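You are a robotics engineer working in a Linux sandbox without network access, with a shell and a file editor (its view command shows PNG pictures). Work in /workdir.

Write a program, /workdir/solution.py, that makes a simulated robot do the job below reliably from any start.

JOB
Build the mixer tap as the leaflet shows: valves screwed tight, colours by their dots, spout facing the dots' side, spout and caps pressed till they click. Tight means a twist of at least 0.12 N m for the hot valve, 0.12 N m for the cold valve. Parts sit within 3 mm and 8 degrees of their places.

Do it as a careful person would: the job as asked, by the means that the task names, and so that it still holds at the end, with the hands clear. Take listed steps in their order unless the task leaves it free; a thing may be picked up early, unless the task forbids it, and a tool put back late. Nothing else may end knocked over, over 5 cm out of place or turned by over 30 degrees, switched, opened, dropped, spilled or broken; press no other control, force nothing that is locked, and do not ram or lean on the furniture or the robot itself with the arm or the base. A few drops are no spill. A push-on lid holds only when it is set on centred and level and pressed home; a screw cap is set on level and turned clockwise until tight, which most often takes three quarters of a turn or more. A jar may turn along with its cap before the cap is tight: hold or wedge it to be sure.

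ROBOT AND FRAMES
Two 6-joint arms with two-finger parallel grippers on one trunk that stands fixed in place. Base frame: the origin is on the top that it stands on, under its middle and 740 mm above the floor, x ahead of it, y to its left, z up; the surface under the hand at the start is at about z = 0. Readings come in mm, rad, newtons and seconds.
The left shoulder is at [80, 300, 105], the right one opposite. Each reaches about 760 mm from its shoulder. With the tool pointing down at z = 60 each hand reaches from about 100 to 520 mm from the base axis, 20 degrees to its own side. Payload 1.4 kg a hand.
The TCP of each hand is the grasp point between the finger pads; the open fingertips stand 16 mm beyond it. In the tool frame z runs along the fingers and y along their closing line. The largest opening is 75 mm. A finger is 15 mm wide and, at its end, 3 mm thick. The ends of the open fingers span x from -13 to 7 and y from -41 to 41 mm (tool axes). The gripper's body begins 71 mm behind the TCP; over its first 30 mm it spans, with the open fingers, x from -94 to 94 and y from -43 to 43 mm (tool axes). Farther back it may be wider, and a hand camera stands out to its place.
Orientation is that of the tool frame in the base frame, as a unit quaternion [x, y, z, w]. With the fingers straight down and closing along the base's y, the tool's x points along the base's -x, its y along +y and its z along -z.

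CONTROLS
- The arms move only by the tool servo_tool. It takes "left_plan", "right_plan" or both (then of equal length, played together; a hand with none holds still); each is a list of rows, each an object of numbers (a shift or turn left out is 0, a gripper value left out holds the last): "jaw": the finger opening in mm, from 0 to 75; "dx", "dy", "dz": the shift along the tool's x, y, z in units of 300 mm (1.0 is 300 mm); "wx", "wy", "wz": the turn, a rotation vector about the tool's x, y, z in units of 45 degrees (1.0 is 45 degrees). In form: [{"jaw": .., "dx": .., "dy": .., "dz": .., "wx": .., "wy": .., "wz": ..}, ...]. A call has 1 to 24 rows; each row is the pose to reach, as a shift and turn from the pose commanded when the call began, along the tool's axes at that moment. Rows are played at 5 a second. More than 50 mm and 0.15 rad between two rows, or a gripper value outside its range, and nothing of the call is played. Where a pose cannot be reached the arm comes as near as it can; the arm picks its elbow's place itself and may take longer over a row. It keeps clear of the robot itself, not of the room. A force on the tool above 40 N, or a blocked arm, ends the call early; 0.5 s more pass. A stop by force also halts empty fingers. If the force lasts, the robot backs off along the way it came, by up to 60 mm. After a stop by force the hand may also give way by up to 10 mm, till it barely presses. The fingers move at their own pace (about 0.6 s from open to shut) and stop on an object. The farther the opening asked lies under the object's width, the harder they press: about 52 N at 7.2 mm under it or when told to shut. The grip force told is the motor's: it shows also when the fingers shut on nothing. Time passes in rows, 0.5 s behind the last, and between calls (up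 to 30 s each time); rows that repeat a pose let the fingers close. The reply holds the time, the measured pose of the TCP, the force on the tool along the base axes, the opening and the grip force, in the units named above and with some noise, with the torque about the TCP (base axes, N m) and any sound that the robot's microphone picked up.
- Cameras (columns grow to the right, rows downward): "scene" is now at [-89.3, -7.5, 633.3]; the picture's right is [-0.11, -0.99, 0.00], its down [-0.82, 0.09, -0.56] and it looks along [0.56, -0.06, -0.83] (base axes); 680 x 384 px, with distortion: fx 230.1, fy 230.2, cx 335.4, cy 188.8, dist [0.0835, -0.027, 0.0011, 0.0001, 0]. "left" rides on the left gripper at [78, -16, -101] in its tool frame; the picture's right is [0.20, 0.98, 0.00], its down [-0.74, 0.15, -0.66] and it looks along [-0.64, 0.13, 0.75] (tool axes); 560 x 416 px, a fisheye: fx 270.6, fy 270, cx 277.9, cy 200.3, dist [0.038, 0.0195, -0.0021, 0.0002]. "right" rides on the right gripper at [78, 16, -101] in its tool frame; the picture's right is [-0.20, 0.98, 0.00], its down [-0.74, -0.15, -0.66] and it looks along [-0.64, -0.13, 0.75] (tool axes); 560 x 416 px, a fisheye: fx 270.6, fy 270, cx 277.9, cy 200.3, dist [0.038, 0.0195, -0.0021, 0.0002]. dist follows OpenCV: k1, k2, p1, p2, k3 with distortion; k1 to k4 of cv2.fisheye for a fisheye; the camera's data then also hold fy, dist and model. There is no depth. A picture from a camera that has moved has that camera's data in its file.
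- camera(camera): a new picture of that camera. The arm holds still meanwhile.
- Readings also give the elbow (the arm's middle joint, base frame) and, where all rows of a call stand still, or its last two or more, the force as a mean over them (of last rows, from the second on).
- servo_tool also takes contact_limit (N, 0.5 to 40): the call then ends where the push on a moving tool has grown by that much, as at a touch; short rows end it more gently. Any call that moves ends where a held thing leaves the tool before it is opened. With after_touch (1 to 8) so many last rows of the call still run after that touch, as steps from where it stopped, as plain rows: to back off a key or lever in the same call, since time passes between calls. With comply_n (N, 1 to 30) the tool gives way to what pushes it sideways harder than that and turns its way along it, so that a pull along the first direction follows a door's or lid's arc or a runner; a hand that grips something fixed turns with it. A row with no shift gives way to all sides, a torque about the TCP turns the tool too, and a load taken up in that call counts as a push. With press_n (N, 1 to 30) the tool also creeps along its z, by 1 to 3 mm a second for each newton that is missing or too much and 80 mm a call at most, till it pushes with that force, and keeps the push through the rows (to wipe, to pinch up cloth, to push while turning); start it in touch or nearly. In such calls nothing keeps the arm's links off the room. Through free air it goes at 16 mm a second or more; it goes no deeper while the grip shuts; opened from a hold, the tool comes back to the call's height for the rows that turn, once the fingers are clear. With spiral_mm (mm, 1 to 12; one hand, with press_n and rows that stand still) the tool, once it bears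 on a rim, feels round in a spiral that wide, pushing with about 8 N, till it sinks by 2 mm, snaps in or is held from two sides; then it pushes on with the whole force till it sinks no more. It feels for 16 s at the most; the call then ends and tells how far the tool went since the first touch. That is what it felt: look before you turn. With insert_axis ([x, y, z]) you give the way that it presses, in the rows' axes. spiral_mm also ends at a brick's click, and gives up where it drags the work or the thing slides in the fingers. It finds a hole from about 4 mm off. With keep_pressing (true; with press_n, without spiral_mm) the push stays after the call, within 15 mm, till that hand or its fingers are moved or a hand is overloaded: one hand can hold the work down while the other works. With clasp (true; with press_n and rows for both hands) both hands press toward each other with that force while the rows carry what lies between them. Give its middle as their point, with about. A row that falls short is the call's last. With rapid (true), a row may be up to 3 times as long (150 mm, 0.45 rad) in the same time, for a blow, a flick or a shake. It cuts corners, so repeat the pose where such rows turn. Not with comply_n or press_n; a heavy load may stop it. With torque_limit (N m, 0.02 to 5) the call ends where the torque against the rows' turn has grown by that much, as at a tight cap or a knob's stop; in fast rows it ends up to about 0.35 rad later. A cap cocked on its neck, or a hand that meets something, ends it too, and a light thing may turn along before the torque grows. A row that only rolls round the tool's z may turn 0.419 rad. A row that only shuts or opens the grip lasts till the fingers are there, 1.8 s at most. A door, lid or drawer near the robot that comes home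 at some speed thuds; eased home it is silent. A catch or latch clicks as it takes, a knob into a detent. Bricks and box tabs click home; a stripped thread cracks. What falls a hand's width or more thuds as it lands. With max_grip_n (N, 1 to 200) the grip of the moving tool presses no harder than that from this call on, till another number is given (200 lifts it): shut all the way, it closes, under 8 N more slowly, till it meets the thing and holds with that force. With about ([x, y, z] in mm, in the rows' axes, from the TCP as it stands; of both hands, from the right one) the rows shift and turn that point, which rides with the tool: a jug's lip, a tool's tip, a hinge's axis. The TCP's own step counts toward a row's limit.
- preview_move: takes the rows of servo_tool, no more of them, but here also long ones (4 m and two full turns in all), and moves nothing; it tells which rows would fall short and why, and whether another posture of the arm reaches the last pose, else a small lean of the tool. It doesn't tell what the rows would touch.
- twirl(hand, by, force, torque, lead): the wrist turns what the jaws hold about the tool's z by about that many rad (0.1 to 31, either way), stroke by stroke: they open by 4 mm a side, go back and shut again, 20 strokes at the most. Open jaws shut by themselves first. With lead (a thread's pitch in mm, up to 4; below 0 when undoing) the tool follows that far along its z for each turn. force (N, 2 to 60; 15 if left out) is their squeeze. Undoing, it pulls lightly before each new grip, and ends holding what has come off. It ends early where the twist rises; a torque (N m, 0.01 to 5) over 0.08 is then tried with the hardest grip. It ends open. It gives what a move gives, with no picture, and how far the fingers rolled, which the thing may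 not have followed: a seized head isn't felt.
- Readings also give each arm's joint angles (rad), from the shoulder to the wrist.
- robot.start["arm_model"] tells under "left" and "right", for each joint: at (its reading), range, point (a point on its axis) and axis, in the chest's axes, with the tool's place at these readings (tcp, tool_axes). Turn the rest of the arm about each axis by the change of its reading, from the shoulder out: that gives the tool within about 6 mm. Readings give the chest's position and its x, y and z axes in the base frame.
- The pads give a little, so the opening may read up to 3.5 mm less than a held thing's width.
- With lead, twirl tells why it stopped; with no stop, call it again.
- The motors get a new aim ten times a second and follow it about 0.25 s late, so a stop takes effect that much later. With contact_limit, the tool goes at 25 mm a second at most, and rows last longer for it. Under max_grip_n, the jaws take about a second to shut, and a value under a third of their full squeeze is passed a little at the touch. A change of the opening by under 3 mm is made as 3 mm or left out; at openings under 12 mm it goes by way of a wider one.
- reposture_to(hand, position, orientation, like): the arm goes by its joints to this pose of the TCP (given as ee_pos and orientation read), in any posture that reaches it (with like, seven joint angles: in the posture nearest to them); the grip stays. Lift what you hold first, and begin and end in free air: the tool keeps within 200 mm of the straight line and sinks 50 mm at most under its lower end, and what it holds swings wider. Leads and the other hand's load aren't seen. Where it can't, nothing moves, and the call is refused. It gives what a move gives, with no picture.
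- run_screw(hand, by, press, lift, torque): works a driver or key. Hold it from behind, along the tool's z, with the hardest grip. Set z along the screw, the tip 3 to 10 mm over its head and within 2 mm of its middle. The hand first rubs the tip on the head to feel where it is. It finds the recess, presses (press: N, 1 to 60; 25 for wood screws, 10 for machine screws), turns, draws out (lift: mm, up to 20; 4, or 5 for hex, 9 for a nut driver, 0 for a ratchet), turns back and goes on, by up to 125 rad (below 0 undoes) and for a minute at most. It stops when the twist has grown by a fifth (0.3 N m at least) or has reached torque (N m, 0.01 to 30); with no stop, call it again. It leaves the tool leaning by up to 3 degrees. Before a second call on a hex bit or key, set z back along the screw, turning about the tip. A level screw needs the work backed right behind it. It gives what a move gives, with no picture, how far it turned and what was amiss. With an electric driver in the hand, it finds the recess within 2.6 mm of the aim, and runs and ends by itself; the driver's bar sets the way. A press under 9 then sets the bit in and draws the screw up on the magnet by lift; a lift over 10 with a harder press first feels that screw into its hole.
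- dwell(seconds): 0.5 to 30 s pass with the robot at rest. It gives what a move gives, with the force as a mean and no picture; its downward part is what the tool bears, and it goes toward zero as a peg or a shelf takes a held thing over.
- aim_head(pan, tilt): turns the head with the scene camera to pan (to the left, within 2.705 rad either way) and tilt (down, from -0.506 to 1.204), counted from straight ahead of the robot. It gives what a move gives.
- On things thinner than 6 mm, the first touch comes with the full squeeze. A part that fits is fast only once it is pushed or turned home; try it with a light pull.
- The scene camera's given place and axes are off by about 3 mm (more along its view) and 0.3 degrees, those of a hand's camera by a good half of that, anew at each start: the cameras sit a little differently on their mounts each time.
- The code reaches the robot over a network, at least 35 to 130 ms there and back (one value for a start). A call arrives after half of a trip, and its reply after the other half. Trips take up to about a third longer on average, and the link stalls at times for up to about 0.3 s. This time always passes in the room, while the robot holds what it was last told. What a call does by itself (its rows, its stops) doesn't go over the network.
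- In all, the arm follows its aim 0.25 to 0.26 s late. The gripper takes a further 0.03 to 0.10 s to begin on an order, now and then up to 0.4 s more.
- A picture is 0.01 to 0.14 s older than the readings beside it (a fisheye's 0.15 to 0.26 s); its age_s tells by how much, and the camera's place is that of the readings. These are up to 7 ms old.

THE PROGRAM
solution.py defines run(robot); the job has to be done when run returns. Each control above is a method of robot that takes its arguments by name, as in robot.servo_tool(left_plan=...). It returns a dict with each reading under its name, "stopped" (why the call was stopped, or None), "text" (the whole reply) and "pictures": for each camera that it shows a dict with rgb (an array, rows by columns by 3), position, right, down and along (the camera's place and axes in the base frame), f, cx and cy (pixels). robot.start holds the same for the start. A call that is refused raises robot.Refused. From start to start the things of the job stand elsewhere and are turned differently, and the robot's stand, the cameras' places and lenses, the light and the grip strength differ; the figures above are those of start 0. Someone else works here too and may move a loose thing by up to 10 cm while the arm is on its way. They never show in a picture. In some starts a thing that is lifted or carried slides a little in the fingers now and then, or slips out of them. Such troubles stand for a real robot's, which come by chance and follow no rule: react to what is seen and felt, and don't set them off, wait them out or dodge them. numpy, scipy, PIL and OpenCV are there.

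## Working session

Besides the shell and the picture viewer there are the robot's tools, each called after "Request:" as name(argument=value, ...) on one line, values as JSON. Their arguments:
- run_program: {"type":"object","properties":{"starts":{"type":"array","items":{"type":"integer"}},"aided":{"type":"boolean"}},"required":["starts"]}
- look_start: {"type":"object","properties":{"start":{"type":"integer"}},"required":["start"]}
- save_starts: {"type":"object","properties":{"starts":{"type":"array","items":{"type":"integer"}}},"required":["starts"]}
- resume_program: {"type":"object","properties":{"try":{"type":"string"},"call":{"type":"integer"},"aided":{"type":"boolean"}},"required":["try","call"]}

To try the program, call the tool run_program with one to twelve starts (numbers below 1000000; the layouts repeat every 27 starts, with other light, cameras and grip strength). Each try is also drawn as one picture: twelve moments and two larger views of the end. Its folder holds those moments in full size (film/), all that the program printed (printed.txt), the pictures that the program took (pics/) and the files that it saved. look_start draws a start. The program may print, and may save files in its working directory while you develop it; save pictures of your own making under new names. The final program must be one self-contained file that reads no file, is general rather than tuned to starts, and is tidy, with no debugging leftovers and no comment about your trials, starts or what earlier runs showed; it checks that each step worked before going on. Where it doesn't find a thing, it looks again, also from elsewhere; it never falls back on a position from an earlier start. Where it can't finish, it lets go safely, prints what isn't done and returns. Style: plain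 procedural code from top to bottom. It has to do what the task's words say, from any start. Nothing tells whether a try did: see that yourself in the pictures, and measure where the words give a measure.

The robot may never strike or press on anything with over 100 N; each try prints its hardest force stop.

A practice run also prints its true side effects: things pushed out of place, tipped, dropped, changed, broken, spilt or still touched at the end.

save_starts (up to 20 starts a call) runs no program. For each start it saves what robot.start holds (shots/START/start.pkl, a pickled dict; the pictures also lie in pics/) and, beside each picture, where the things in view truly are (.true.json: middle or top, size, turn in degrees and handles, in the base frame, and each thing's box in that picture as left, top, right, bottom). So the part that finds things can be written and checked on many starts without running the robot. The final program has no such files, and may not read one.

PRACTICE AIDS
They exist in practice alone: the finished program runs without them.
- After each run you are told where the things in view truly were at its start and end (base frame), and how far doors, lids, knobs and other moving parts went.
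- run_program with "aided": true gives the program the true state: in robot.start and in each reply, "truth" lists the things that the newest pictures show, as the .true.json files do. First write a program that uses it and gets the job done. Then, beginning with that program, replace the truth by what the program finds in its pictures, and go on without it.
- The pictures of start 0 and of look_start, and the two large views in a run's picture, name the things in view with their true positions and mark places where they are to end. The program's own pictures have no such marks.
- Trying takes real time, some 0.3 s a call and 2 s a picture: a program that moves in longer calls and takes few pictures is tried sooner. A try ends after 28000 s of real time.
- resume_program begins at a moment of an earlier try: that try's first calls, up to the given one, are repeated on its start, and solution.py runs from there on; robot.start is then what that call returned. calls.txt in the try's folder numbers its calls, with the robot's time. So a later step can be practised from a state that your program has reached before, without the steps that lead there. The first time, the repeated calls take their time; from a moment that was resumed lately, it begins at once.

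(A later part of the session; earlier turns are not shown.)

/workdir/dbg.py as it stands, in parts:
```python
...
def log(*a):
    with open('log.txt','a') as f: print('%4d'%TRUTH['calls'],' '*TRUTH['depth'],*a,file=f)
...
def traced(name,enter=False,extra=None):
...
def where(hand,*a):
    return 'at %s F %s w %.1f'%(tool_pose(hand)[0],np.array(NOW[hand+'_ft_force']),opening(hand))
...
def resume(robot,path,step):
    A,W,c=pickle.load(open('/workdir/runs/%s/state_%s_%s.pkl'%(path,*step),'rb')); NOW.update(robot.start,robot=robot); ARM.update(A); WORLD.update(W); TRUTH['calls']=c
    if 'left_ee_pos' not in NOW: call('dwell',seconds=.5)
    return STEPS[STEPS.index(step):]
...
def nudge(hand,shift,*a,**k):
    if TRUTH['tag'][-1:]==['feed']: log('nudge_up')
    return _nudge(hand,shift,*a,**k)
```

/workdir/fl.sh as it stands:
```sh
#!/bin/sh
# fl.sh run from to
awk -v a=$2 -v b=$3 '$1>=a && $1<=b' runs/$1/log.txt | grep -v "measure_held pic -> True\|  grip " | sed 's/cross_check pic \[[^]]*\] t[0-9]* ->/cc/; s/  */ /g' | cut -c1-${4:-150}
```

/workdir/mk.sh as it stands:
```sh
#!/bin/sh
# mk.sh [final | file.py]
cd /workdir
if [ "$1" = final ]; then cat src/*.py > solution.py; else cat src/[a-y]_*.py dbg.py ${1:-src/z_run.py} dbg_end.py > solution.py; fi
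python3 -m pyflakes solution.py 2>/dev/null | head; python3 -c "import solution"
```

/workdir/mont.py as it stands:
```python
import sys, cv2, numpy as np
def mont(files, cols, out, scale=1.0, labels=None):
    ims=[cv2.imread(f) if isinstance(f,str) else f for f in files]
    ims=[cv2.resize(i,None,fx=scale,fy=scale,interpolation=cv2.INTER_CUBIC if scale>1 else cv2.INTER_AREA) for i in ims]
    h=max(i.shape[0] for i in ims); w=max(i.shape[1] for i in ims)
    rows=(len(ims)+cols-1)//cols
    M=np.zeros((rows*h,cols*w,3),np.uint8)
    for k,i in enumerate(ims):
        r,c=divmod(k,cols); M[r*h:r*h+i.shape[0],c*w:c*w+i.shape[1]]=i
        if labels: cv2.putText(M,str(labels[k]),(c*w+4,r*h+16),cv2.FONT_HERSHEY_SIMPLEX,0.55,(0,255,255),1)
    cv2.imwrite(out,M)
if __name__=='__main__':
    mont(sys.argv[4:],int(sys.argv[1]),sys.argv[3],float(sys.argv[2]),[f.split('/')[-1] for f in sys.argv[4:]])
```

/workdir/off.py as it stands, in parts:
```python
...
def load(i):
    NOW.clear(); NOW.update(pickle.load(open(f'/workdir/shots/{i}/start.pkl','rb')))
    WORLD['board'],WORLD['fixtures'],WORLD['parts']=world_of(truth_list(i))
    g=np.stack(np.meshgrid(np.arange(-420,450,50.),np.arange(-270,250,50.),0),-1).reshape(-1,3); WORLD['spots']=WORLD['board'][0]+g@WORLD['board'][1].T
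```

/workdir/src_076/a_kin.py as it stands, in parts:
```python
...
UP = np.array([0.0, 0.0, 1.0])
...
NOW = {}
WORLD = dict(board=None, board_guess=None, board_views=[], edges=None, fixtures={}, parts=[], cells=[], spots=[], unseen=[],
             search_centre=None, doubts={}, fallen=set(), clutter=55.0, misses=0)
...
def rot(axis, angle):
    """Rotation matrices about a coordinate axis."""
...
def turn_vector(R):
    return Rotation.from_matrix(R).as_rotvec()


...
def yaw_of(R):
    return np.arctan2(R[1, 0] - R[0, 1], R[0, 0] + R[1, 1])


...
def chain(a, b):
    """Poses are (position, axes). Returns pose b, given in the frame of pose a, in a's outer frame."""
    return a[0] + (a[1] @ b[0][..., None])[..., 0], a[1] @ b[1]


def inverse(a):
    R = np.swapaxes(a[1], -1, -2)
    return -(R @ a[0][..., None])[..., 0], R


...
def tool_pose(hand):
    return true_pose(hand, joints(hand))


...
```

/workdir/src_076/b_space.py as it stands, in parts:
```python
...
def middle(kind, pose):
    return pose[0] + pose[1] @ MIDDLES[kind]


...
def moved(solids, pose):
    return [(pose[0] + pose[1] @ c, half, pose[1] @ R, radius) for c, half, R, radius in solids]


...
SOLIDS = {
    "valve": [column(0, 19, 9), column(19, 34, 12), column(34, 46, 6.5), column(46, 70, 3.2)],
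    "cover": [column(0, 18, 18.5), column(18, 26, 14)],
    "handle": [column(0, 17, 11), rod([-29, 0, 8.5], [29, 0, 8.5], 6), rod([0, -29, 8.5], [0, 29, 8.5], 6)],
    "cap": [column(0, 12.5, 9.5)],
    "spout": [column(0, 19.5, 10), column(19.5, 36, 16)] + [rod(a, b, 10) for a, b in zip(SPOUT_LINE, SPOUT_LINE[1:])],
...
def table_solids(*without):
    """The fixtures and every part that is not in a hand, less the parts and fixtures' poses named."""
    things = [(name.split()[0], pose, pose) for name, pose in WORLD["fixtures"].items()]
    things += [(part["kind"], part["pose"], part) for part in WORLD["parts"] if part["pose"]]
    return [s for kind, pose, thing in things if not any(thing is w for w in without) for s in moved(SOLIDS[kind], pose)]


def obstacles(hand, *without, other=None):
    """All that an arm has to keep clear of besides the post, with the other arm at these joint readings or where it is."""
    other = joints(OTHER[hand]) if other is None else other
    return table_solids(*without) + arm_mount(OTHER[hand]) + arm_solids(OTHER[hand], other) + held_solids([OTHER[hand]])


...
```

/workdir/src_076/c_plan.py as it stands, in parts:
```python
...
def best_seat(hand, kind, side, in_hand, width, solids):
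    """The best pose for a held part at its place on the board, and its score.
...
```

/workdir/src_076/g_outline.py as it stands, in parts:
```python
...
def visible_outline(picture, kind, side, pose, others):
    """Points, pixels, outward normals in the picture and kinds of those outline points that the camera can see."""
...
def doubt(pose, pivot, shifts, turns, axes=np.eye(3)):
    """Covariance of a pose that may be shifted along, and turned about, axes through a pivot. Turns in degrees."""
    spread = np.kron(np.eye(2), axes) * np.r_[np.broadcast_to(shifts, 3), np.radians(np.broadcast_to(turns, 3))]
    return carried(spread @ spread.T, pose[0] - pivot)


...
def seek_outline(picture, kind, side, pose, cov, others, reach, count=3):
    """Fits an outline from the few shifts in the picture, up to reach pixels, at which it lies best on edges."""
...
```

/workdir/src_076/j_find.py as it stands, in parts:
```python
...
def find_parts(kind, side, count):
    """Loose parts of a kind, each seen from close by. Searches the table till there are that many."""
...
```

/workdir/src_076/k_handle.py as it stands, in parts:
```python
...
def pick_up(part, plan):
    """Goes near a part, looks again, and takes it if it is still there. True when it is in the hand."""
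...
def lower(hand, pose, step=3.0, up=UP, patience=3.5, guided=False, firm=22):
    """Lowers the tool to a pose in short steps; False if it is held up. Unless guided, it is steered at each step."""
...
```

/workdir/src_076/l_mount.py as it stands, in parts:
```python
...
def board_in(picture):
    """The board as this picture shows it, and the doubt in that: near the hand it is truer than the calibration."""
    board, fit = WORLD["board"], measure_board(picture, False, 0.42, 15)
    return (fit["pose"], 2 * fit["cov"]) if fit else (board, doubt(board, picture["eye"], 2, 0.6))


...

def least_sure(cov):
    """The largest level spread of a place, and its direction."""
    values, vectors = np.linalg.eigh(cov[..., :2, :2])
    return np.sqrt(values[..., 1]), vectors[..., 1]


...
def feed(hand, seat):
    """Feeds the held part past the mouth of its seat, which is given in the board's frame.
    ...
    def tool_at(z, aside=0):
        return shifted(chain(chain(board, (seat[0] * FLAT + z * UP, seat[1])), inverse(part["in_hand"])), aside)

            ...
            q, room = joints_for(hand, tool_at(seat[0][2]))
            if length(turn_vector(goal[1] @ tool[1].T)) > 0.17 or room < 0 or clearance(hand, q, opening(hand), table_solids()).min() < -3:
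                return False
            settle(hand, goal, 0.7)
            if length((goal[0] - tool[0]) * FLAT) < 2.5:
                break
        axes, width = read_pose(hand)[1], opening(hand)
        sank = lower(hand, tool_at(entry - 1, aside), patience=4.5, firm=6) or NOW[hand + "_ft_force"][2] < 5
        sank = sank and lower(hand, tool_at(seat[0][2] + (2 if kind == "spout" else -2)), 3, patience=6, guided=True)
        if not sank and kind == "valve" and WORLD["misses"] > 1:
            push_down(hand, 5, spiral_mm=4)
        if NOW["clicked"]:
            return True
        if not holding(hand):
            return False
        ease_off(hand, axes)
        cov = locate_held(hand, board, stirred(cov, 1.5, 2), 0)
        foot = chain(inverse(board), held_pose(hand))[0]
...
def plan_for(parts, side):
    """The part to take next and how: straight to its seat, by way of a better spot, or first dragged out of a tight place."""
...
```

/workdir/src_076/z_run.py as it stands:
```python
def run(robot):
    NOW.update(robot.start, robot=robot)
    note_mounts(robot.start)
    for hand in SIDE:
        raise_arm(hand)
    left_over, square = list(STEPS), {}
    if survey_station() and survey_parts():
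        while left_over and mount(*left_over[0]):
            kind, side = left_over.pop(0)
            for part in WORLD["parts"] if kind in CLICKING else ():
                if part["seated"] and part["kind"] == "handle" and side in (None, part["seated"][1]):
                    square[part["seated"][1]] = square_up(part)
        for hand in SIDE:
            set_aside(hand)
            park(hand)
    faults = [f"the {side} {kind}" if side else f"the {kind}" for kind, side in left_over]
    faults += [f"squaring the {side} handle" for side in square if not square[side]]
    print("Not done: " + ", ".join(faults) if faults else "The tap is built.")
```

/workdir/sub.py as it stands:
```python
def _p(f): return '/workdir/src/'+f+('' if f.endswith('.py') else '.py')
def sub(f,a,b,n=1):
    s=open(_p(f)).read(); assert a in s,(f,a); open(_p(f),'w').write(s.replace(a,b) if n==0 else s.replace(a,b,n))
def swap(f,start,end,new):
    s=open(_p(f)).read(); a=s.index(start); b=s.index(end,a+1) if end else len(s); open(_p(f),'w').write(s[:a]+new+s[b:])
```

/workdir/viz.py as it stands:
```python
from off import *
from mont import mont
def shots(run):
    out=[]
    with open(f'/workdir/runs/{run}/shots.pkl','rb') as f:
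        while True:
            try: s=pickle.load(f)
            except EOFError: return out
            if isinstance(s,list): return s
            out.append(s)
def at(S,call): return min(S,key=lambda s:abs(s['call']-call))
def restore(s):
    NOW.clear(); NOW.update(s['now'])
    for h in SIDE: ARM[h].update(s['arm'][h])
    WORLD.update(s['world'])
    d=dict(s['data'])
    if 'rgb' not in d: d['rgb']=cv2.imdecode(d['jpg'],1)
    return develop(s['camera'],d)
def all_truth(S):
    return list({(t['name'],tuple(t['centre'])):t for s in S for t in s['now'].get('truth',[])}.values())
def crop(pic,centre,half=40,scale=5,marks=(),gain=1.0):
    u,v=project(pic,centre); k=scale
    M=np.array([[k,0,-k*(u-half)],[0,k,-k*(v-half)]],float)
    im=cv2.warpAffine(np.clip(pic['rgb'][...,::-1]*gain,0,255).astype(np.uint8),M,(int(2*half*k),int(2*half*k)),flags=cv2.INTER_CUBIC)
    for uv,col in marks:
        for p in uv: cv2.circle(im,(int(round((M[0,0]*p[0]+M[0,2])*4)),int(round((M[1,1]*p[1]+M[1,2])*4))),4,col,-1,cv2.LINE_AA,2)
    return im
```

```bash
cd /workdir; ./fl.sh 076_start154 672 780 200 | grep -v "^ *[0-9]* *lower\|push at" | head -60; ./fl.sh 076_start152 695 710 220; ./fl.sh 076_start155 128 140 220
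```

```text
 672 look_at [252.9 186.5 121.5] 130 210 -> pic 
 672 off_seat pic handle [252.9 186.5 88.5] t0 [0.40, 0.40, 0.60] 0.50 [-0.7 -0.5 -0.3 -0.2 0. 0.2 0.3 0.5 0.7] -> [0.16, 0.056, 0.3] 
 672 square_up -> True 
 672 parts [' spout [403.1 59.3 7. ] t0']
 672 mount spout None
 672 plan_for [ spout [403.1 59.3 7. ] t0] None -> [ spout [403.1 59.3 7. ] t0, plan right w18 j44 s-1.8 tool [403.2 51.8 90.9] lean 75] 
 672 pick_up spout [403.1 59.3 7. ] t0 plan right w18 j44 s-1.8 tool [403.2 51.8 90.9] lean 75
 677 refit pic spout [403.1 59.3 7. ] t0 -> False 
 687 measure_held -> True shift [ 7.7 -0.5 -7.2] turn [ 1.3 4.3 -0.9]
 690 measure_held -> True shift [ 2.3 2. -8.1] turn [-0.2 5.3 1. ]
 690 pick_up -> True 
 690 put_in_place right None False
 690 feed right [ 0. 0. 43.] t0
 694 observe own -> sd 2.0 b? foot [ 6.8 -1.7 67.5] t2.7 y-14.7 [ -5.5 -42.9 146. ] y-9 t6
 696 watch -> True eye [-86. -48. 196.]
 697 observe oth -> sd 0.9 b0.3 foot [ 7.1 -1.7 67.3] t3.4 y-14.3 [ -6.5 -43.9 146. ] y-9 t6
 698 watch -> True eye [-114. 3. 168.]
 699 observe oth -> sd 0.6 b0.3 foot [ 7.4 -1.3 66.4] t3.5 y-14.3 [ -6.5 -43.9 146. ] y-9 t6
 711 observe own -> sd 1.8 b3.9 foot [ 2. -0.4 45.7] t1.1 y-14.2 [ -9.5 -44. 126. ] y-9 t3
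 712 observe oth -> sd 0.7 b0.3 foot [ 2.7 -0.7 45.7] t1.3 y-14.3 [ -9.5 -44. 126. ] y-9 t3
 712 feed -> True 
 716 put_in_place -> None 
 720 look_at [219.1 270.6 123. ] 220 320 spout [252.9 261.5 43. ] t0 -> pic 
 720 off_seat pic spout [252.9 261.5 43. ] t0 [0.40, 0.40, 2] 1.50 [-0.8 -0.7 -0.6 -0.5 -0.4 -0.3 -0.2 -0.1 0. 0.1 0.2 0.3 0.4 0.5 0.6 0.7 0.8] -> [0.13, 0.017, 0.2] 
 720 turn_by spout [252.9 261.5 43. ] t0 [252.9 261.5 45. ] t0 0.24
 720 take_again spout [252.9 261.5 43. ] t0 [252.9 261.5 45. ] t0 0.24
 732 take_again -> plan right w18 j44 s-1.3 tool [256.8 255. 128.9] lean 75 
 738 turn_by -> 0.24 
 742 look_at [217.9 261.5 123. ] 220 320 spout [252.9 261.5 43. ] t0 -> pic 
 742 off_seat pic spout [252.9 261.5 43. ] t0 [0.40, 0.40, 2] 1.50 [-0.8 -0.7 -0.6 -0.5 -0.4 -0.3 -0.2 -0.1 0. 0.1 0.2 0.3 0.4 0.5 0.6 0.7 0.8] -> [-0.70, 0.010, 0.3] 
 745 look_at [217.9 261.5 123. ] 150 220 spout [252.9 261.5 43. ] t0 -> pic 
 745 off_seat pic spout [252.9 261.5 43. ] t0 -> [-5.40, 0.098, 0.1] 
 745 press_again spout [252.9 261.5 43. ] t0 1.50
 745 take_again spout [252.9 261.5 43. ] t0 [252.9 261.5 44.5] t0
 757 take_again -> plan right w18 j44 s-1.3 tool [256.7 254.9 128.4] lean 75 
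 757 press_home right spout [252.9 261.5 43. ] t0
 757 face_front right spout [252.9 261.5 43. ] t0
 757 watch -> False eye [-22. 53. 634.]
 757 watch -> False eye [-22. 53. 634.]
 757 watch -> False eye [-22. 53. 634.]
 757 watch -> False eye [-22. 53. 634.]
 757 face_front -> False ['[ 3.5 -46.9 124. ] y5 t2']
 771 SOUND heard: snap
 777 press_home -> None at [258.7 249.9 123.4] F [-3. 4.4 6. ] w 18.0
 779 press_again -> None 
 780 off_seat pic spout [252.9 261.5 43. ] t0 -> [-0.78, 0.022, 0.7] 
 780 mount -> True 
 780 square_up handle [252.9 186.5 88.5] t0
 695 push at [327.7 111.6 115.7] F [-11.9 -13.3 16.9] w 18.3 turn [ 9.6 -7.8 -0.7]
 696 push at [326.1 109.9 119. ] F [-0.4 -0.7 13. ] w 18.3 turn [11.9 -9. -1.1]
 697 off_seat pic spout [327.2 113.6 43. ] t0 [0.40, 0.40, 2] 1.20 [-0.3 -0.2 -0.2 -0.1 -0.1 0. 0.1 0.1 0.2 0.2 0.3] -> [-0.42, -0.002, 0.2] 
 698 push at [327.5 111.1 114.2] F [-7.7 -8.8 17.1] w 18.3 turn [12.3 -9.5 -1. ]
 699 SOUND heard: snap
 705 STOP stopped in row 2 (right hand): the force on the tool passed its limit at 43 N (the readings are from after the stop); the commanded pose is now the measured one 
 705 at stop [('at [322.1 109.8 124.4] F [1.6 2.6 0.1] w 18.3', [-0.1, 0.11, 0.04])]
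 707 press_home -> None at [322.1 109.7 124.4] F [ 4.6 5.7 -2.5] w 18.3
 709 put_in_place -> None 
 710 off_seat pic spout [327.2 113.6 43. ] t0 -> [-0.70, 0.000, 0.5] 
 710 mount -> True 
 710 square_up handle [380.3 166.5 88.5] t0
 128 lower left [406.6 206.2 89.1] t112 -> True at [406.9 205.8 89.1] F [-1.1 -0.6 0.6] w 23.5
 133 lower left [406.5 206.1 74.1] t112 3 -> True at [406.7 205.8 74.5] F [-7.7 3.2 6.9] w 23.5
 135 STOP stopped in row 2 (left hand): the force on the tool passed its limit at 40 N (the readings are from after the stop); the commanded pose is now the measured one 
 135 at stop [('at [405.4 207. 75.7] F [-3.8 -0.2 0.2] w 23.5', [0.0, -0.03, 0.04])]
 136 observe own -> sd 1.4 b0.7 foot [-75.2 -0.5 46.7] t0.8 y119.5 [-74.6 1. 82. ] y-27 t0
 137 observe oth -> sd 0.7 b0.3 foot [-75.1 -0.6 46.7] t1.0 y119.5 [-74.6 1. 82. ] y-27 t0
 137 feed -> True 
```

```bash
cd /workdir; cat > sp3.py <<'E'
from viz import *
import off
S=shots(sys.argv[1]); ims=[];lab=[]
for c in map(int,sys.argv[2:]):
    s=at(S,c); pic=restore(s); part=[p for p in WORLD['parts'] if p['kind']=='spout'][0]
    board=board_in(pic)[0]; seat = chain(board, chain(inverse(WORLD["board"]), part["pose"]))
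    others = table_solids(part, WORLD["board"]) + moved(SOLIDS["board"], board)
    cov = doubt(seat, seat[0], [0.4,0.4,2], [1.5, 1.5, 5])
    fits = [seek_outline(pic, 'spout', None, (seat[0], rot(2, a) @ seat[1]), cov, others, 8) for a in np.radians(np.arange(-18, 19, 6))]
    print(c,'board',board is not WORLD['board'],np.degrees(yaw_of(board[1])).round(1),'eye',chain(inverse(board),(pic['eye'],np.eye(3)))[0].round(),[(t['yaw'],t['tilt']) for t in NOW.get('truth',[]) if t['name']=='spout'])
    for f in fits:
        l=chain(inverse(board),f['pose']); print('    merit %.1f share %.2f'%(f['merit'],f['share']),l[0],np.degrees(turn_vector(l[1])))
    f=max(fits,key=lambda f:f['merit']); P,uv,n,k=visible_outline(pic,'spout',None,f['pose'],others)
    ims.append(crop(pic,middle('spout',seat),130,2,[(uv,(0,255,0))])); lab.append(s['call'])
mont(ims,2,'v/a.png',1,lab)
E
python3 sp3.py 076_start154 720 742 745 780; grep -n "def view_options" -A32 src/*.py
```

```text
720 board True -90.2 eye [-106. -161.  307.] [(-103.0, 2)]
    merit 17.2 share 0.49 [-0.1  -0.   42.09] [  1.05   0.94 -32.35]
    merit 16.2 share 0.47 [-0.17 -0.02 41.88] [  0.24   1.34 -28.14]
    merit 33.5 share 0.53 [ 0.03  0.02 42.04] [  0.89   0.75 -20.59]
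    merit 61.5 share 0.67 [ 0.02  0.01 43.13] [  2.26  -0.1  -14.03]
    merit 39.5 share 0.55 [-0.08 -0.02 41.63] [ -0.17   1.36 -15.68]
    merit 56.4 share 0.65 [ 0.08 -0.15 43.26] [  1.88  -0.34 -13.58]
    merit 32.0 share 0.50 [ 0.12 -0.08 40.65] [-1.16  1.98  6.39]
742 board True -89.7 eye [-118. -136.  299.] [(-88.0, 2)]
    merit 20.1 share 0.45 [ 0.12  0.19 44.95] [  0.     2.49 -19.65]
    merit 31.5 share 0.50 [-0.09  0.08 42.49] [  1.61   1.24 -11.84]
    merit 30.3 share 0.51 [-0.02 -0.09 41.97] [0.51 2.01 2.24]
    merit 55.3 share 0.63 [ 0.14 -0.03 42.34] [1.72 0.59 0.57]
    merit 56.1 share 0.63 [ 0.13 -0.01 42.3 ] [1.72 0.59 0.6 ]
    merit 34.1 share 0.53 [-0.03 -0.   42.79] [1.86 0.63 7.91]
    merit 25.9 share 0.49 [-0.01 -0.   42.14] [ 1.26  1.44 16.15]
745 board True -90.0 eye [-13. -47. 287.] [(-88.0, 2)]
    merit -10.2 share 0.23 [-0.02 -0.02 43.7 ] [  0.62   0.62 -16.67]
    merit 4.7 share 0.39 [-0.17  0.09 42.6 ] [ 1.6   0.49 -9.37]
    merit 3.2 share 0.38 [-0.04  0.04 43.03] [ 1.76  0.22 -5.98]
    merit 17.0 share 0.46 [-0.28  0.09 44.14] [-0.75  1.06  2.68]
    merit 39.7 share 0.60 [-0.04  0.04 42.73] [1.22 0.11 2.18]
    merit 13.9 share 0.44 [-0.    0.02 42.31] [ 2.2  -0.28  9.45]
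    merit 9.6 share 0.41 [-0.14  0.04 43.21] [ 1.65  0.08 16.33]
780 board True -90.2 eye [170.  57.  91.] [(-85.0, 0)]
    merit 30.8 share 0.61 [ 0.04 -0.16 42.17] [ -0.17  -0.4  -15.1 ]
    merit 27.9 share 0.57 [ 0.03 -0.12 42.21] [ -0.18  -0.38 -12.46]
    merit 30.1 share 0.56 [ 0.05 -0.16 42.2 ] [-0.26 -0.3  -8.34]
    merit 26.4 share 0.56 [ 0.06 -0.18 42.13] [-0.26 -0.42 -2.95]
    merit 34.3 share 0.69 [ 0.11 -0.19 41.15] [-0.44 -0.06  4.43]
    merit 33.4 share 0.69 [ 0.08 -0.15 41.09] [-0.43 -0.09  4.59]
    merit 27.6 share 0.63 [ 0.04 -0.14 42.21] [-0.29 -0.27 16.52]
src/i_calibrate.py:6:def view_options(hand, target, near, far, *without, openness=3):
src/i_calibrate.py-7-    """Joint readings from which the hand's camera sees a point past the fingers, each with a score."""
src/i_calibrate.py-8-    count = 12000
src/i_calibrate.py-9-    axes = turn(RANDOM.normal(0, 0.55, (count, 3)) * FLAT) @ tool_axes(RANDOM.uniform(-np.pi, np.pi, count), 0)
src/i_calibrate.py-10-    sight = RANDOM.uniform([-0.52, -0.45, 1], [-0.22, 0.45, 1], (count, 3))
src/i_calibrate.py-11-    distance = RANDOM.uniform(near, far, count)
src/i_calibrate.py-12-    eye = target - distance[:, None] * (axes @ unit(sight)[..., None])[..., 0]
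src/i_calibrate.py-13-    q, room = joints_for(hand, (eye - axes @ ARM[hand]["mount"][0], axes))
src/i_calibrate.py-14-    score = 2 * unit(eye - target)[:, 2] - distance / 200 - np.abs(sight[:, 1]) - 5
src/i_calibrate.py-15-    for barred in ARM[hand]["barred"]:
src/i_calibrate.py-16-        room[length((q - barred) * LEVERS) < 45] = 0
src/i_calibrate.py-17-    good = np.nonzero((room > 0.04) & (eye[:, 2] > 0.3 * distance))[0][:600]
src/i_calibrate.py-18-    if len(good):
src/i_calibrate.py-19-        margin, slack = (14, 0.02) if ARM[hand]["calibrated"] else (35, 0.08)
src/i_calibrate.py-20-        gaps = clearance(hand, q[good], 75, obstacles(hand), slack=slack)
src/i_calibrate.py-21-        score[good] += np.minimum(gaps[:, 1], 40) / 25
src/i_calibrate.py-22-        good = good[(gaps > [margin + WORLD["clutter"], margin]).all(1)]
src/i_calibrate.py-23-    blocking = obstacles(hand, *without) + POST + arm_mount(hand)[:1]
src/i_calibrate.py-24-    spots = target + np.vstack([circle(10, 0, 6), np.zeros(3)])
src/i_calibrate.py-25-    shown = np.mean([~hidden(eye[good], np.tile(spot, (len(good), 1)), blocking, 6) for spot in spots], 0)
src/i_calibrate.py-26-    return q[good], score[good] + openness * shown
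src/i_calibrate.py-27-
src/i_calibrate.py-28-
src/i_calibrate.py-29-def solve_calibration():
src/i_calibrate.py-30-    """Fits the board's place and both arms' errors to all the views of the board so far."""
src/i_calibrate.py-31-    views, guess = WORLD["board_views"], WORLD["board_guess"]
src/i_calibrate.py-32-
src/i_calibrate.py-33-    def unpack(x):
src/i_calibrate.py-34-        fixes = {}
src/i_calibrate.py-35-        for hand, values in zip(SIDE, (x[3:18], x[18:])):
src/i_calibrate.py-36-            fixes[hand] = fix = values * FIX_SPREAD
src/i_calibrate.py-37-            fix[6:9] -= forward(hand, HOME + fix[:6])[0][0] - forward(hand, HOME)[0][0]
src/i_calibrate.py-38-        return (guess[0] + 5 * x[:3] * FLAT, rot(2, 0.02 * x[2]) @ guess[1]), fixes
```

View /workdir/v/a.png

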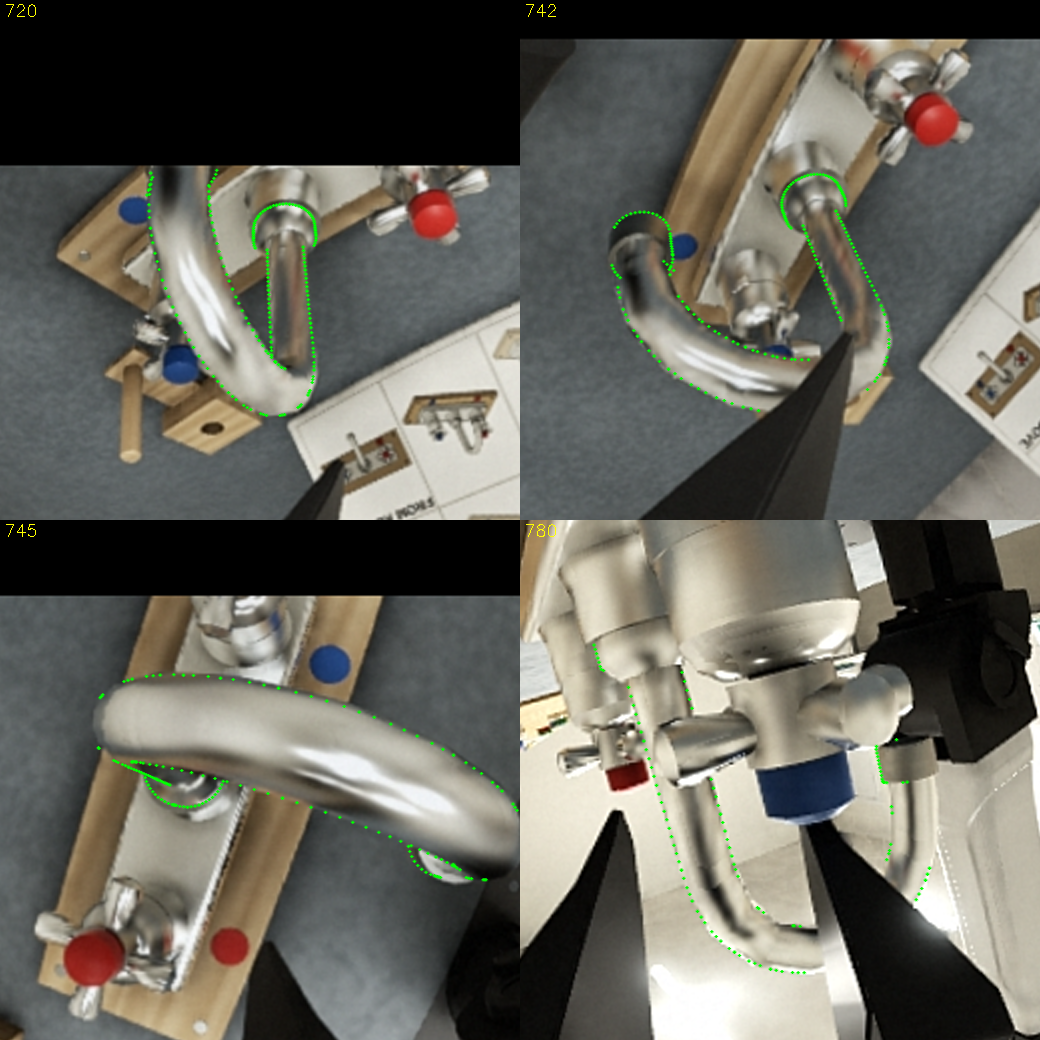

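```bash
cd /workdir; ./fl.sh 076_start153 832 1105 150 | grep -v "push at\|nudge_up\|watch" | head -90; grep -il "crack" runs/07*/log.txt
```

```text
 832 look_at [274.7 60. 121.5] 130 210 -> pic 
 832 off_seat pic handle [274.7 60. 88.5] t0 [0.40, 0.40, 0.60] 0.50 [-0.7 -0.5 -0.3 -0.2 0. 0.2 0.3 0.5 0.7] -> [0.08, 0.020, 0.3] 
 832 square_up -> True 
 832 parts [' spout [ 290.3 -137.5 7. ] t0']
 832 mount spout None
 832 plan_for [ spout [ 290.3 -137.5 7. ] t0] None -> [ spout [ 290.3 -137.5 7. ] t0, plan right w18 j44 s-1.1 tool [ 290.3 -145.1 72.9] lean 59] 
 832 pick_up spout [ 290.3 -137.5 7. ] t0 plan right w18 j44 s-1.1 tool [ 290.3 -145.1 72.9] lean 59
 837 refit pic spout [ 290.1 -137.3 7. ] t0 -> True 
 845 lower right [ 288.9 -143.5 70.9] t120 6 [-0. -0.9 0.5] 8 -> True at [ 289.1 -143.2 69.4] F [1.6 0. 0.1] w 44.0
 849 measure_held -> True shift [-2.5 0.5 1.5] turn [-0.6 -0.5 -0.1]
 849 pick_up -> True 
 849 put_in_place right None False
 849 feed right [ 0. 0. 43.] t0
 853 observe own -> sd 1.6 b1.3 foot [ 4. -0.3 70.8] t1.3 y-0.4 [ 5.4 -44.9 152. ] y0 t2
 856 observe oth -> sd 0.4 b0.5 foot [ 5.4 1.3 71.7] t1.4 y-0.6 [ 4.7 -44.2 152. ] y0 t2
 860 observe own -> sd 0.6 b1.4 foot [ 0.1 -0.4 67.3] t0.2 y0.1 [ 1.8 -44.2 148. ] y0 t0
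 861 observe oth -> sd 0.3 b0.5 foot [ 0.1 -0.3 67.4] t0.2 y0.3 [ 1.8 -44.2 148. ] y0 t0
 867 lower right [328.2 105. 124.6] t120 -> True at [328.2 105.8 124.9] F [-0.8 0.5 -1.2] w 18.2
 870 lower right [328.2 105.2 109.6] t120 3 -> False at [327.3 107.7 122.4] F [ 0. -4.1 6.8] w 18.2
 873 observe own -> sd 1.4 b1.4 foot [ 0.8 1.2 59.3] t2.0 y-0.2 [ -0.3 -44.9 140. ] y0 t2
 874 observe oth -> sd 0.4 b0.5 foot [ 0.9 1.5 59.5] t2.3 y0.0 [ -0.3 -44.9 140. ] y0 t2
 877 observe own -> sd 0.6 b1.3 foot [ 3.7 2.8 68.5] t2.9 y-0.2 [ 0.4 -44.2 148. ] y0 t3
 878 observe oth -> sd 0.4 b0.5 foot [ 3.4 2.6 68.3] t2.9 y-0.1 [ 0.4 -44.2 148. ] y-1 t3
 884 lower right [327.9 105.3 124.4] t117 -> True at [327.7 106. 124.4] F [-0.3 -0.1 -0.4] w 18.2
 887 lower right [327.9 105.5 109.4] t117 3 -> False at [326.7 106.8 122.2] F [-1. -5. 6.8] w 18.2
 890 observe own -> sd 1.4 b1.8 foot [ 1. 0.2 58. ] t0.8 y0.0 [ 1.1 -44.9 139. ] y0 t1
 891 observe oth -> sd 0.5 b0.5 foot [ 0.6 0.4 58. ] t1.0 y0.2 [ 1.1 -44.9 139. ] y0 t1
 894 observe own -> sd 0.6 b1.5 foot [ 3.4 1.2 69.4] t1.7 y-0.3 [ 1.8 -44.2 150. ] y0 t2
 895 observe oth -> sd 0.4 b0.5 foot [ 3.1 1.2 69.4] t1.6 y-0.2 [ 1.8 -44.2 150. ] y0 t2
 901 lower right [327.8 105.5 124.2] t116 -> True at [327.4 105.7 123.8] F [-0.4 -0.6 -0.8] w 18.2
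 904 lower right [327.8 105.6 109.2] t116 3 -> False at [326.2 107.2 122.1] F [-1.3 -5.7 7.4] w 18.2
 907 observe own -> sd 1.4 b2.1 foot [ 1.2 0.8 57.9] t1.4 y-0.1 [ 1.1 -46.3 138. ] y0 t1
 908 observe oth -> sd 0.4 b0.5 foot [ 0.8 0.8 57.9] t1.7 y0.2 [ 1.1 -46.3 138. ] y0 t1
 911 observe own -> sd 1.7 b1.5 foot [ 5.9 1.9 68.1] t2.2 y-0.9 [ 4. -44.9 148. ] y0 t2
 912 observe oth -> sd 0.4 b0.5 foot [ 5.3 1.8 68.1] t2.5 y-0.2 [ 4. -44.9 148. ] y0 t2
 915 observe own -> sd 0.6 b1.8 foot [ 0.7 2.3 68.1] t0.2 y-0.1 [ 2.5 -42.1 150. ] y0 t0
 916 observe oth -> sd 0.4 b0.5 foot [ 0.6 2.4 68.2] t0.3 y0.0 [ 2.5 -42.1 150. ] y0 t0
 922 lower right [329.2 103.2 123.9] t114 -> True at [329.2 103.3 124.2] F [ 0.3 -0.1 0.3] w 18.2
 925 lower right [328.6 105.3 108.9] t114 3 -> False at [327.5 105.3 121.4] F [-1.1 -3.8 4.9] w 18.2
 928 observe own -> sd 1.4 b1.6 foot [ 1.7 1. 56.9] t1.0 y0.2 [ 1.1 -43.5 138. ] y0 t0
 929 observe oth -> sd 0.4 b0.5 foot [ 0.8 0.6 57. ] t0.9 y0.5 [ 1.1 -43.5 138. ] y0 t0
 932 observe own -> sd 0.6 b1.4 foot [ 1.5 2.6 69.9] t1.2 y0.1 [ 1.1 -42.1 151. ] y-1 t0
 933 observe oth -> sd 0.4 b0.5 foot [ 1.4 2.8 70.2] t1.1 y0.1 [ 1.1 -42.1 151. ] y-1 t0
 936 observe own -> sd 0.6 b1.6 foot [-1.2 -1.3 68. ] t0.1 y-0.1 [ -1. -44.2 150. ] y-1 t1
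 937 observe oth -> sd 0.3 b0.5 foot [-1.3 -1.1 68.2] t0.1 y-0.1 [ -1. -44.2 150. ] y-1 t1
 944 lower right [327.3 107.3 123.6] t114 -> False at [328.4 108.5 124.9] F [ 0.3 0. -0.5] w 18.2
 947 lower right [327.7 105.5 108.6] t114 3 -> False at [328.1 109.3 123.7] F [ 0.4 -0.3 4.9] w 18.2
 949 observe own -> sd 1.4 b1.6 foot [-5. -3.9 61.3] t2.0 y-0.1 [ -1.7 -46.3 144. ] y0 t2
 950 observe oth -> sd 0.4 b0.5 foot [-5.3 -4. 61.3] t2.0 y0.1 [ -1.7 -46.3 144. ] y0 t2
 954 observe own -> sd 0.6 b1.6 foot [-1.8 -2.3 66.6] t0.6 y-0.2 [ 0.4 -45.6 148. ] y-1 t1
 955 observe oth -> sd 0.4 b0.5 foot [-1.7 -2.2 66.7] t0.6 y-0.3 [ 0.4 -45.6 148. ] y-1 t1
 959 observe own -> sd 0.6 b1.7 foot [ 2.4 -1.3 67.1] t0.1 y-0.0 [ 3.2 -45.6 149. ] y0 t0
 960 observe oth -> sd 0.4 b0.5 foot [ 2.6 -1.1 67.2] t0.2 y0.1 [ 3.2 -45.6 148. ] y0 t0
 965 lower right [325.6 105.1 123.8] t114 -> True at [326.1 105.5 124.1] F [-2.2 -1.3 -1.2] w 18.2
 968 lower right [327.5 105.9 108.8] t114 3 -> False at [325.9 106.9 121.6] F [-1.2 -4.7 5.3] w 18.2
 971 observe own -> sd 1.4 b1.5 foot [ 0.2 -0.2 57.9] t0.6 y-0.3 [ 1.8 -44.2 139. ] y0 t0
 972 observe oth -> sd 0.4 b0.5 foot [ 0.7 0.3 58.1] t0.9 y0.3 [ 1.8 -44.2 139. ] y0 t0
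 975 observe own -> sd 1.8 b1.7 foot [ 4. 0.3 69.2] t1.0 y-0.4 [ 4. -44.9 150. ] y0 t1
 976 observe oth -> sd 0.4 b0.5 foot [ 3.8 0.4 69.3] t1.1 y-0.1 [ 4. -44.9 150. ] y0 t1
 979 observe own -> sd 0.6 b1.8 foot [-1.7 0.2 68. ] t0.3 y-0.2 [ -0.3 -44.9 149. ] y0 t0
 980 observe oth -> sd 0.4 b0.5 foot [-1.8 0.2 68. ] t0.4 y0.1 [ -0.3 -44.9 149. ] y0 t0
 987 lower right [330. 106.4 123.9] t113 -> True at [329.9 106.6 124.4] F [-0.1 -1.1 0.9] w 18.2
 990 lower right [328.1 105.8 108.9] t113 3 -> False at [328.9 108.1 122.9] F [-1.2 -5. 5.5] w 18.2
 993 observe own -> sd 1.4 b1.3 foot [-0.2 0.7 58.1] t1.4 y-0.2 [ 0.4 -45.6 139. ] y0 t1
 994 observe oth -> sd 0.4 b0.5 foot [ 0.2 1.1 58.3] t1.6 y-0.3 [ 0.4 -45.6 139. ] y0 t1
 997 observe own -> sd 0.6 b1.9 foot [ 2.5 3.9 68.6] t2.2 y-0.8 [ 0.4 -42.8 148. ] y-1 t2
 998 observe oth -> sd 0.4 b0.5 foot [ 2.7 4.1 68.6] t2.5 y-0.5 [ 0.4 -42.8 148. ] y-1 t2
1007 lower right [330.6 101.1 123.4] t112 -> False at [330.4 102.9 124.4] F [-0.6 -0.7 0.2] w 18.2
1010 lower right [329.2 105.5 108.4] t112 3 -> False at [331.3 104.7 123.3] F [-1.4 -1.7 5.2] w 18.2
1012 observe own -> sd 1.5 b1.8 foot [-3.6 2.6 61.4] t1.9 y0.1 [ 0.4 -41.4 143. ] y0 t2
1013 observe oth -> sd 0.5 b0.5 foot [-4. 2.7 61.6] t1.8 y0.9 [ 0.4 -41.4 143. ] y0 t2
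1018 observe own -> sd 0.6 b1.9 foot [-3.4 3.9 68.9] t1.4 y0.7 [ 0.4 -39.9 150. ] y0 t1
1019 observe oth -> sd 0.4 b0.4 foot [-3.2 4.1 69. ] t1.4 y0.7 [ 0.4 -39.9 150. ] y0 t1
1022 observe own -> sd 0.6 b1.8 foot [-2.3 -4. 67.3] t0.2 y-0.2 [ -1.7 -47.7 149. ] y-1 t0
1023 observe oth -> sd 0.3 b0.5 foot [-2.2 -3.7 67.5] t0.1 y-0.3 [ -1.7 -47.7 149. ] y-1 t0
1029 lower right [326.3 110.5 123.3] t111 -> False at [327.1 110.4 124.7] F [-1.5 0.6 -2.1] w 18.2
1032 lower right [327.5 106.4 108.3] t111 3 -> False at [326.8 112.4 123.6] F [-0.2 -0.9 4.3] w 18.2
1034 observe own -> sd 1.4 b1.6 foot [-4.8 -6.6 61.8] t1.7 y0.3 [ -2.4 -49.8 143. ] y0 t2
1035 observe oth -> sd 0.4 b0.5 foot [-5.5 -6.8 61.8] t1.5 y0.6 [ -2.4 -49.8 143. ] y0 t2
1039 feed -> False 
1040 feed right [ 0. 0. 43.] t0
1044 observe own -> sd 1.7 b1.6 foot [ 1.6 -2.4 68.2] t0.8 y-0.2 [ 1.8 -47. 150. ] y0 t1
1045 observe oth -> sd 0.4 b0.5 foot [ 1.7 -2. 68.5] t1.0 y0.3 [ 1.8 -47. 150. ] y0 t1
1048 observe own -> sd 0.6 b1.8 foot [-0.2 0.6 68.3] t0.4 y0.0 [ 1.1 -43.5 150. ] y-1 t0
1049 observe oth -> sd 0.4 b0.5 foot [-0.4 0.6 68.4] t0.4 y0.0 [ 1.1 -43.5 150. ] y-1 t0
1055 lower right [328.6 105.4 123.8] t111 -> True at [329.2 105.6 123.6] F [-0.3 0.6 -0.8] w 18.2
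1058 lower right [328.6 105.6 108.8] t111 3 -> False at [327.8 106.9 121.7] F [-1.2 -4. 6.5] w 18.2
1061 observe own -> sd 1.4 b1.4 foot [ 0.7 0.6 57.7] t0.2 y-0.2 [ 1.1 -43.5 139. ] y0 t1
1062 observe oth -> sd 0.4 b0.5 foot [ 0.6 0.7 57.9] t0.2 y0.0 [ 1.1 -43.5 139. ] y0 t1
1065 observe own -> sd 0.6 b1.6 foot [ 1.2 3. 67.8] t0.6 y-0.4 [ 1.1 -43.5 149. ] y-1 t1
```

```bash
cd /workdir; python3 st.py 072 073 074 075 076; python3 - <<'E'
import pickle,numpy as np
np.set_printoptions(precision=1,suppress=True,linewidth=200)
T=pickle.load(open('/tmp/T.pkl','rb'))
for k,x in(('spout',0),('valve',75)):
    R=[]
    for t in T:
        if t['kind']==k and not t['fed'] and t['after']:
            f=t['after'][-1]['foot']; R.append((f[2],np.hypot(abs(f[0])-x,f[1]),t['F'][1][2],np.hypot(*t['F'][1][:2])))
    R=np.array(sorted(R)); print(k,len(R)); print(R[:,0]); print(R[:,1]); print(R[:,3])
E
```

```text
valve 102 first ok 0.71 trials 144
   fed True 99 F1z [0.  0.5 0.9 1.2 3.9] F2z [ 0.   3.3  7.2  9.7 12.3 13.3]
   fed False 45 F1z [0.4 1.  1.8 2.8 2.9] F2z [ 4.3  7.4  8.5  9.3  9.7 10.6]
cover 99 first ok 0.98 trials 99
   fed True 97 F1z [0.2 0.7 1.1 1.1 1.3] F2z [ 5.5  9.7 13.  16.3 17.5 21.4]
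   fed False 2 F1z [0.3 0.5 0.6 0.7 0.7] F2z [7.  8.2 8.9 9.4 9.6 9.7]
handle 102 first ok 0.87 trials 137
   fed True 98 F1z [0.1 0.5 0.7 0.8 1.9] F2z [ 5.8 11.2 13.7 15.4 16.8 20.9]
   fed False 39 F1z [0.4 0.8 1.  1.6 1.8] F2z [ 3.8  9.2 12.1 16.7 18.7 19. ]
cap 102 first ok 0.96 trials 117
   fed True 101 F1z [0.7 1.1 1.7 2.3 3.5] F2z [ 8.6 13.1 15.4 16.9 19.  20.9]
   fed False 16 F1z [ 3.2  4.4 11.7 16.9 18.9] F2z [ 6.   8.8 16.  20.9 30.6 35.7]
spout 49 first ok 0.53 trials 101
   fed True 50 F1z [-1.1 -0.7 -0.5 -0.2  1.6] F2z [-0.9 -0.2  0.2  0.8  5.6  6.1]
   fed False 51 F1z [-0.6 -0.1  0.5  1.   2.1] F2z [4.  6.3 7.4 8.  8.4 9.4]
spout 50
[56.1 56.9 57.  57.2 57.3 57.4 57.4 57.5 57.6 57.6 57.7 57.7 57.8 57.8 57.9 57.9 57.9 57.9 58.  58.1 58.1 58.1 58.3 58.3 58.3 58.3 58.3 58.4 58.4 58.6 58.7 58.9 58.9 59.  59.  59.  59.1 59.2 59.2
 59.2 59.3 59.5 59.7 59.7 59.8 60.5 61.3 61.6 61.6 61.8]
[1.2 0.9 1.  0.7 0.3 0.8 0.8 0.8 0.7 1.  0.5 0.6 0.1 0.6 0.5 0.8 0.9 1.1 0.7 0.4 0.6 0.8 0.3 0.4 0.9 1.1 1.7 0.6 0.7 0.5 0.6 0.7 0.7 0.8 0.8 0.9 0.5 0.9 1.2 1.2 1.3 1.7 1.5 2.4 0.6 7.5 6.6 4.8 9.2
 8.7]
[4.2 6.2 4.  4.5 5.5 3.  5.7 7.1 4.8 5.2 5.1 4.6 4.8 5.2 8.8 6.4 4.2 5.8 5.1 5.8 4.6 4.9 4.  6.1 3.6 5.1 4.6 7.6 4.2 4.4 2.9 7.2 5.2 3.3 4.5 3.9 4.1 5.9 4.7 5.6 9.1 4.1 5.9 4.6 4.1 1.1 0.5 2.2 1.
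 0.9]
valve 42
[55.5 55.8 56.  56.8 56.9 57.  57.3 57.6 57.8 58.  58.  58.  58.2 58.2 58.5 58.6 58.7 58.7 59.  59.8 59.8 59.9 59.9 59.9 59.9 59.9 60.  60.  60.2 60.2 60.3 60.4 60.5 60.5 60.6 60.8 60.9 60.9 60.9
 61.3 61.3 61.4]
[2.1 2.2 0.9 1.1 0.8 1.3 1.7 1.2 1.  1.3 1.4 1.6 2.1 2.2 2.2 3.6 1.4 5.  4.3 1.6 2.6 1.3 2.3 2.4 3.  3.5 2.6 2.8 2.9 3.1 1.  3.9 2.7 4.9 3.3 1.6 0.9 3.2 3.6 2.8 2.9 1.9]
[ 6.5  6.7  5.9  4.6  3.8  5.2  7.4  5.9  6.   7.5  5.3 10.5  4.   8.   4.1  4.8  7.9  3.6  4.6  4.9  6.4  2.9  7.   5.5  7.6  5.6  9.5  6.4  7.2  8.   5.5  6.7  8.4  4.6  6.5  6.6  4.6  5.4  8.8
  9.8  7.5  3.7]
```

```bash
cd /workdir; cat > ed.py <<'E'
from sub import *
sub('l_mount','''        sank = sank and lower(hand, tool_at(seat[0][2] + (2 if kind == "spout" else -2)), 3, patience=6, guided=True)
''','''        home = tool_at(seat[0][2] + (2 if kind == "spout" else -2))
        sank = sank and (lower(hand, home, patience=6, guided=True) or kind in ("valve", "spout") and coax(hand, home, axes))
''')
sub('l_mount','''def least_sure(cov):''','''def coax(hand, home, axes):
    """Gives way sideways to the chamfer of a socket on which the held part is held up. True if it then sinks home."""
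    start = tool_pose(hand)[0][2]
    for _ in range(4):
        if start - home[0][2] < 6 or not bear(hand, 6, axes):
            break
        if tool_pose(hand)[0][2] < start - 2.5:
            return lower(hand, home, patience=6, guided=True)
    return False


def least_sure(cov):''')
E
python3 ed.py; cat >> dbg.py <<'E'

traced('coax',True,extra=lambda h,*a:where(h))
_bear=bear
def bear(hand,*a):
    r=_bear(hand,*a)
    if TRUTH['tag'][-1:]==['coax']: log('bear',where(hand))
    return r
E
cat > t_sp.py <<'E'
def run(robot):
    resume(robot,'076_start153',('spout',None))
    part,plan=plan_for(find_parts('spout',None,1),None); hand=plan['hand']; part['lay']=part['pose']; WORLD['misses']=0; NOW['clicked']=False
    pick_up(part,plan)
    for k in range(5):
        WORLD['misses']=0
        score, seat = best_seat(hand, 'spout', None, part["in_hand"], part["width"], obstacles(hand))
        print(feed(hand, chain(inverse(WORLD["board"]), seat)),WORLD['misses'])
        if NOW['clicked']: break
        nudge(hand,35*UP)
E
./mk.sh t_sp.py; cat dbg_end.py; ls runs/076_start153/state*; python3 -c "
import pickle;print(pickle.load(open('runs/076_start153/state_spout_None.pkl','rb'))[2])"
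```

```text
_run=run
def run(robot):
    try: _run(robot)
    except Exception: log(traceback.format_exc()); print(traceback.format_exc()[-600:])
    log('cpu',time.process_time())
runs/076_start153/state_cap_cold.pkl
runs/076_start153/state_cap_hot.pkl
runs/076_start153/state_cover_cold.pkl
runs/076_start153/state_cover_hot.pkl
runs/076_start153/state_handle_cold.pkl
runs/076_start153/state_handle_hot.pkl
runs/076_start153/state_spout_None.pkl
runs/076_start153/state_valve_cold.pkl
runs/076_start153/state_valve_hot.pkl
832
```

Request:
resume_program(try="076_start153", call=832, aided=true)

```text
start 153: the program ran to its end; ended at 1909 s after 126 calls; force stops 0; side effects: mixer spout is still touched; picture: runs/077_start153/film.png
truly, at the start (base frame, mm): valve cover middle [497.0, 493.0, 13.0], turned 103.0 degrees; cross handle middle [210.0, 215.0, 9.0], turned -178.0 degrees; valve cover middle [330.0, -239.0, 13.0], turned -39.0 degrees; cross handle middle [147.0, 29.0, 9.0], turned -79.0 degrees; hot valve middle [538.0, 79.0, 11.0], turned 63.0 degrees; index cap middle [29.0, -153.0, 6.0], turned -22.0 degrees; cold valve middle [647.0, 213.0, 11.0], turned 102.0 degrees; index cap middle [708.0, 318.0, 6.0], turned 65.0 degrees; spout middle [260.0, -104.0, 88.0], turned -135.0 degrees; tap leaflet middle [596.0, -64.0, 133.0], turned -134.0 degrees
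truly, at the end (base frame, mm): valve cover middle [379.0, 166.0, 75.0], turned 101.0 degrees; cross handle middle [379.0, 166.0, 97.0], turned -132.0 degrees; valve cover middle [272.0, 60.0, 75.0], turned -54.0 degrees; cross handle middle [272.0, 60.0, 97.0], turned -135.0 degrees; index cap middle [378.0, 166.0, 113.0], turned 143.0 degrees; index cap middle [272.0, 60.0, 113.0], turned -14.0 degrees; spout middle [296.0, 143.0, 159.0], turned -135.0 degrees; tap leaflet middle [588.0, -54.0, 133.0], turned -137.0 degrees
True 0
True 0
True 0
True 0
True 0
```

```bash
cd /workdir; ./fl.sh 077_start153 832 1105 150 | grep "lower\|bear\|coax\|feed ->" | head -70
```

```text
 844 lower right [ 289.6 -144.6 70.9] t120 6 [-0. -0.9 0.5] 8 -> True at [ 290. -144.8 70.4] F [-3.7 1. -1. ] w 44.0
 865 lower right [328.6 103.5 125.7] t120 -> True at [328.6 103.5 125.9] F [-0.4 -0.2 -0.7] w 18.2
 870 lower right [328.6 103.6 110.7] t120 -> True at [328.5 103.7 111. ] F [1.6 1. 0.7] w 18.2
 873 feed -> True 
 885 lower right [327.6 104.2 125.7] t120 -> True at [328. 104.1 126. ] F [0.5 1.1 0.5] w 18.2
 888 lower right [327.6 104.3 110.7] t120 -> False at [326.7 106.2 124.4] F [ 0.9 -4.9 6.7] w 18.2
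 888 coax right [327.6 104.3 110.7] t120 [[-0. -1. 0. ]
 889 bear at [327.2 104.8 122.2] F [-1.5 -0.2 0.3] w 18.2
 890 bear at [327.5 104.5 116.6] F [ 0.5 0.9 -0.4] w 18.2
 892 lower right [327.6 104.3 110.7] t120 -> True at [327.1 104.7 109.8] F [ 0.9 1.3 -0.6] w 18.2
 892 coax -> True at [327.1 104.7 109.8] F [ 0.9 1.3 -0.6] w 18.2
 895 feed -> True 
 907 lower right [329.2 103.2 125.5] t119 -> True at [329.1 102.9 125.4] F [ 0. -0.4 -1.4] w 18.2
 913 lower right [329.3 103.4 110.5] t119 -> True at [327.5 103.7 110.2] F [ 0.6 0.2 -0.6] w 18.2
 916 feed -> True 
 928 lower right [327.5 104.4 125.4] t118 -> True at [328.4 104.1 125.9] F [ 0.2 0. -1.6] w 18.2
 931 lower right [327.5 104.6 110.4] t118 -> False at [327.2 105.6 123.5] F [-0.7 -3.9 6.3] w 18.2
 931 coax right [327.5 104.6 110.4] t118 [[-0. -1. 0. ]
 932 bear at [327.7 104.9 120.2] F [-1.9 -1.7 -1.8] w 18.2
 935 lower right [327.5 104.6 110.4] t118 -> True at [327.5 104.8 110.4] F [0.2 0.9 0.4] w 18.2
 935 coax -> True at [327.5 104.8 110.4] F [0.2 0.9 0.4] w 18.2
 938 feed -> True 
 948 lower right [329.5 103.6 125. ] t117 -> True at [329.3 102.9 125.3] F [-1.4 -0.8 -0.3] w 18.2
 954 lower right [329.6 103.7 110. ] t117 -> True at [328.9 103.9 109.4] F [ 0.3 0.6 -0.9] w 18.2
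 957 feed -> True 
```

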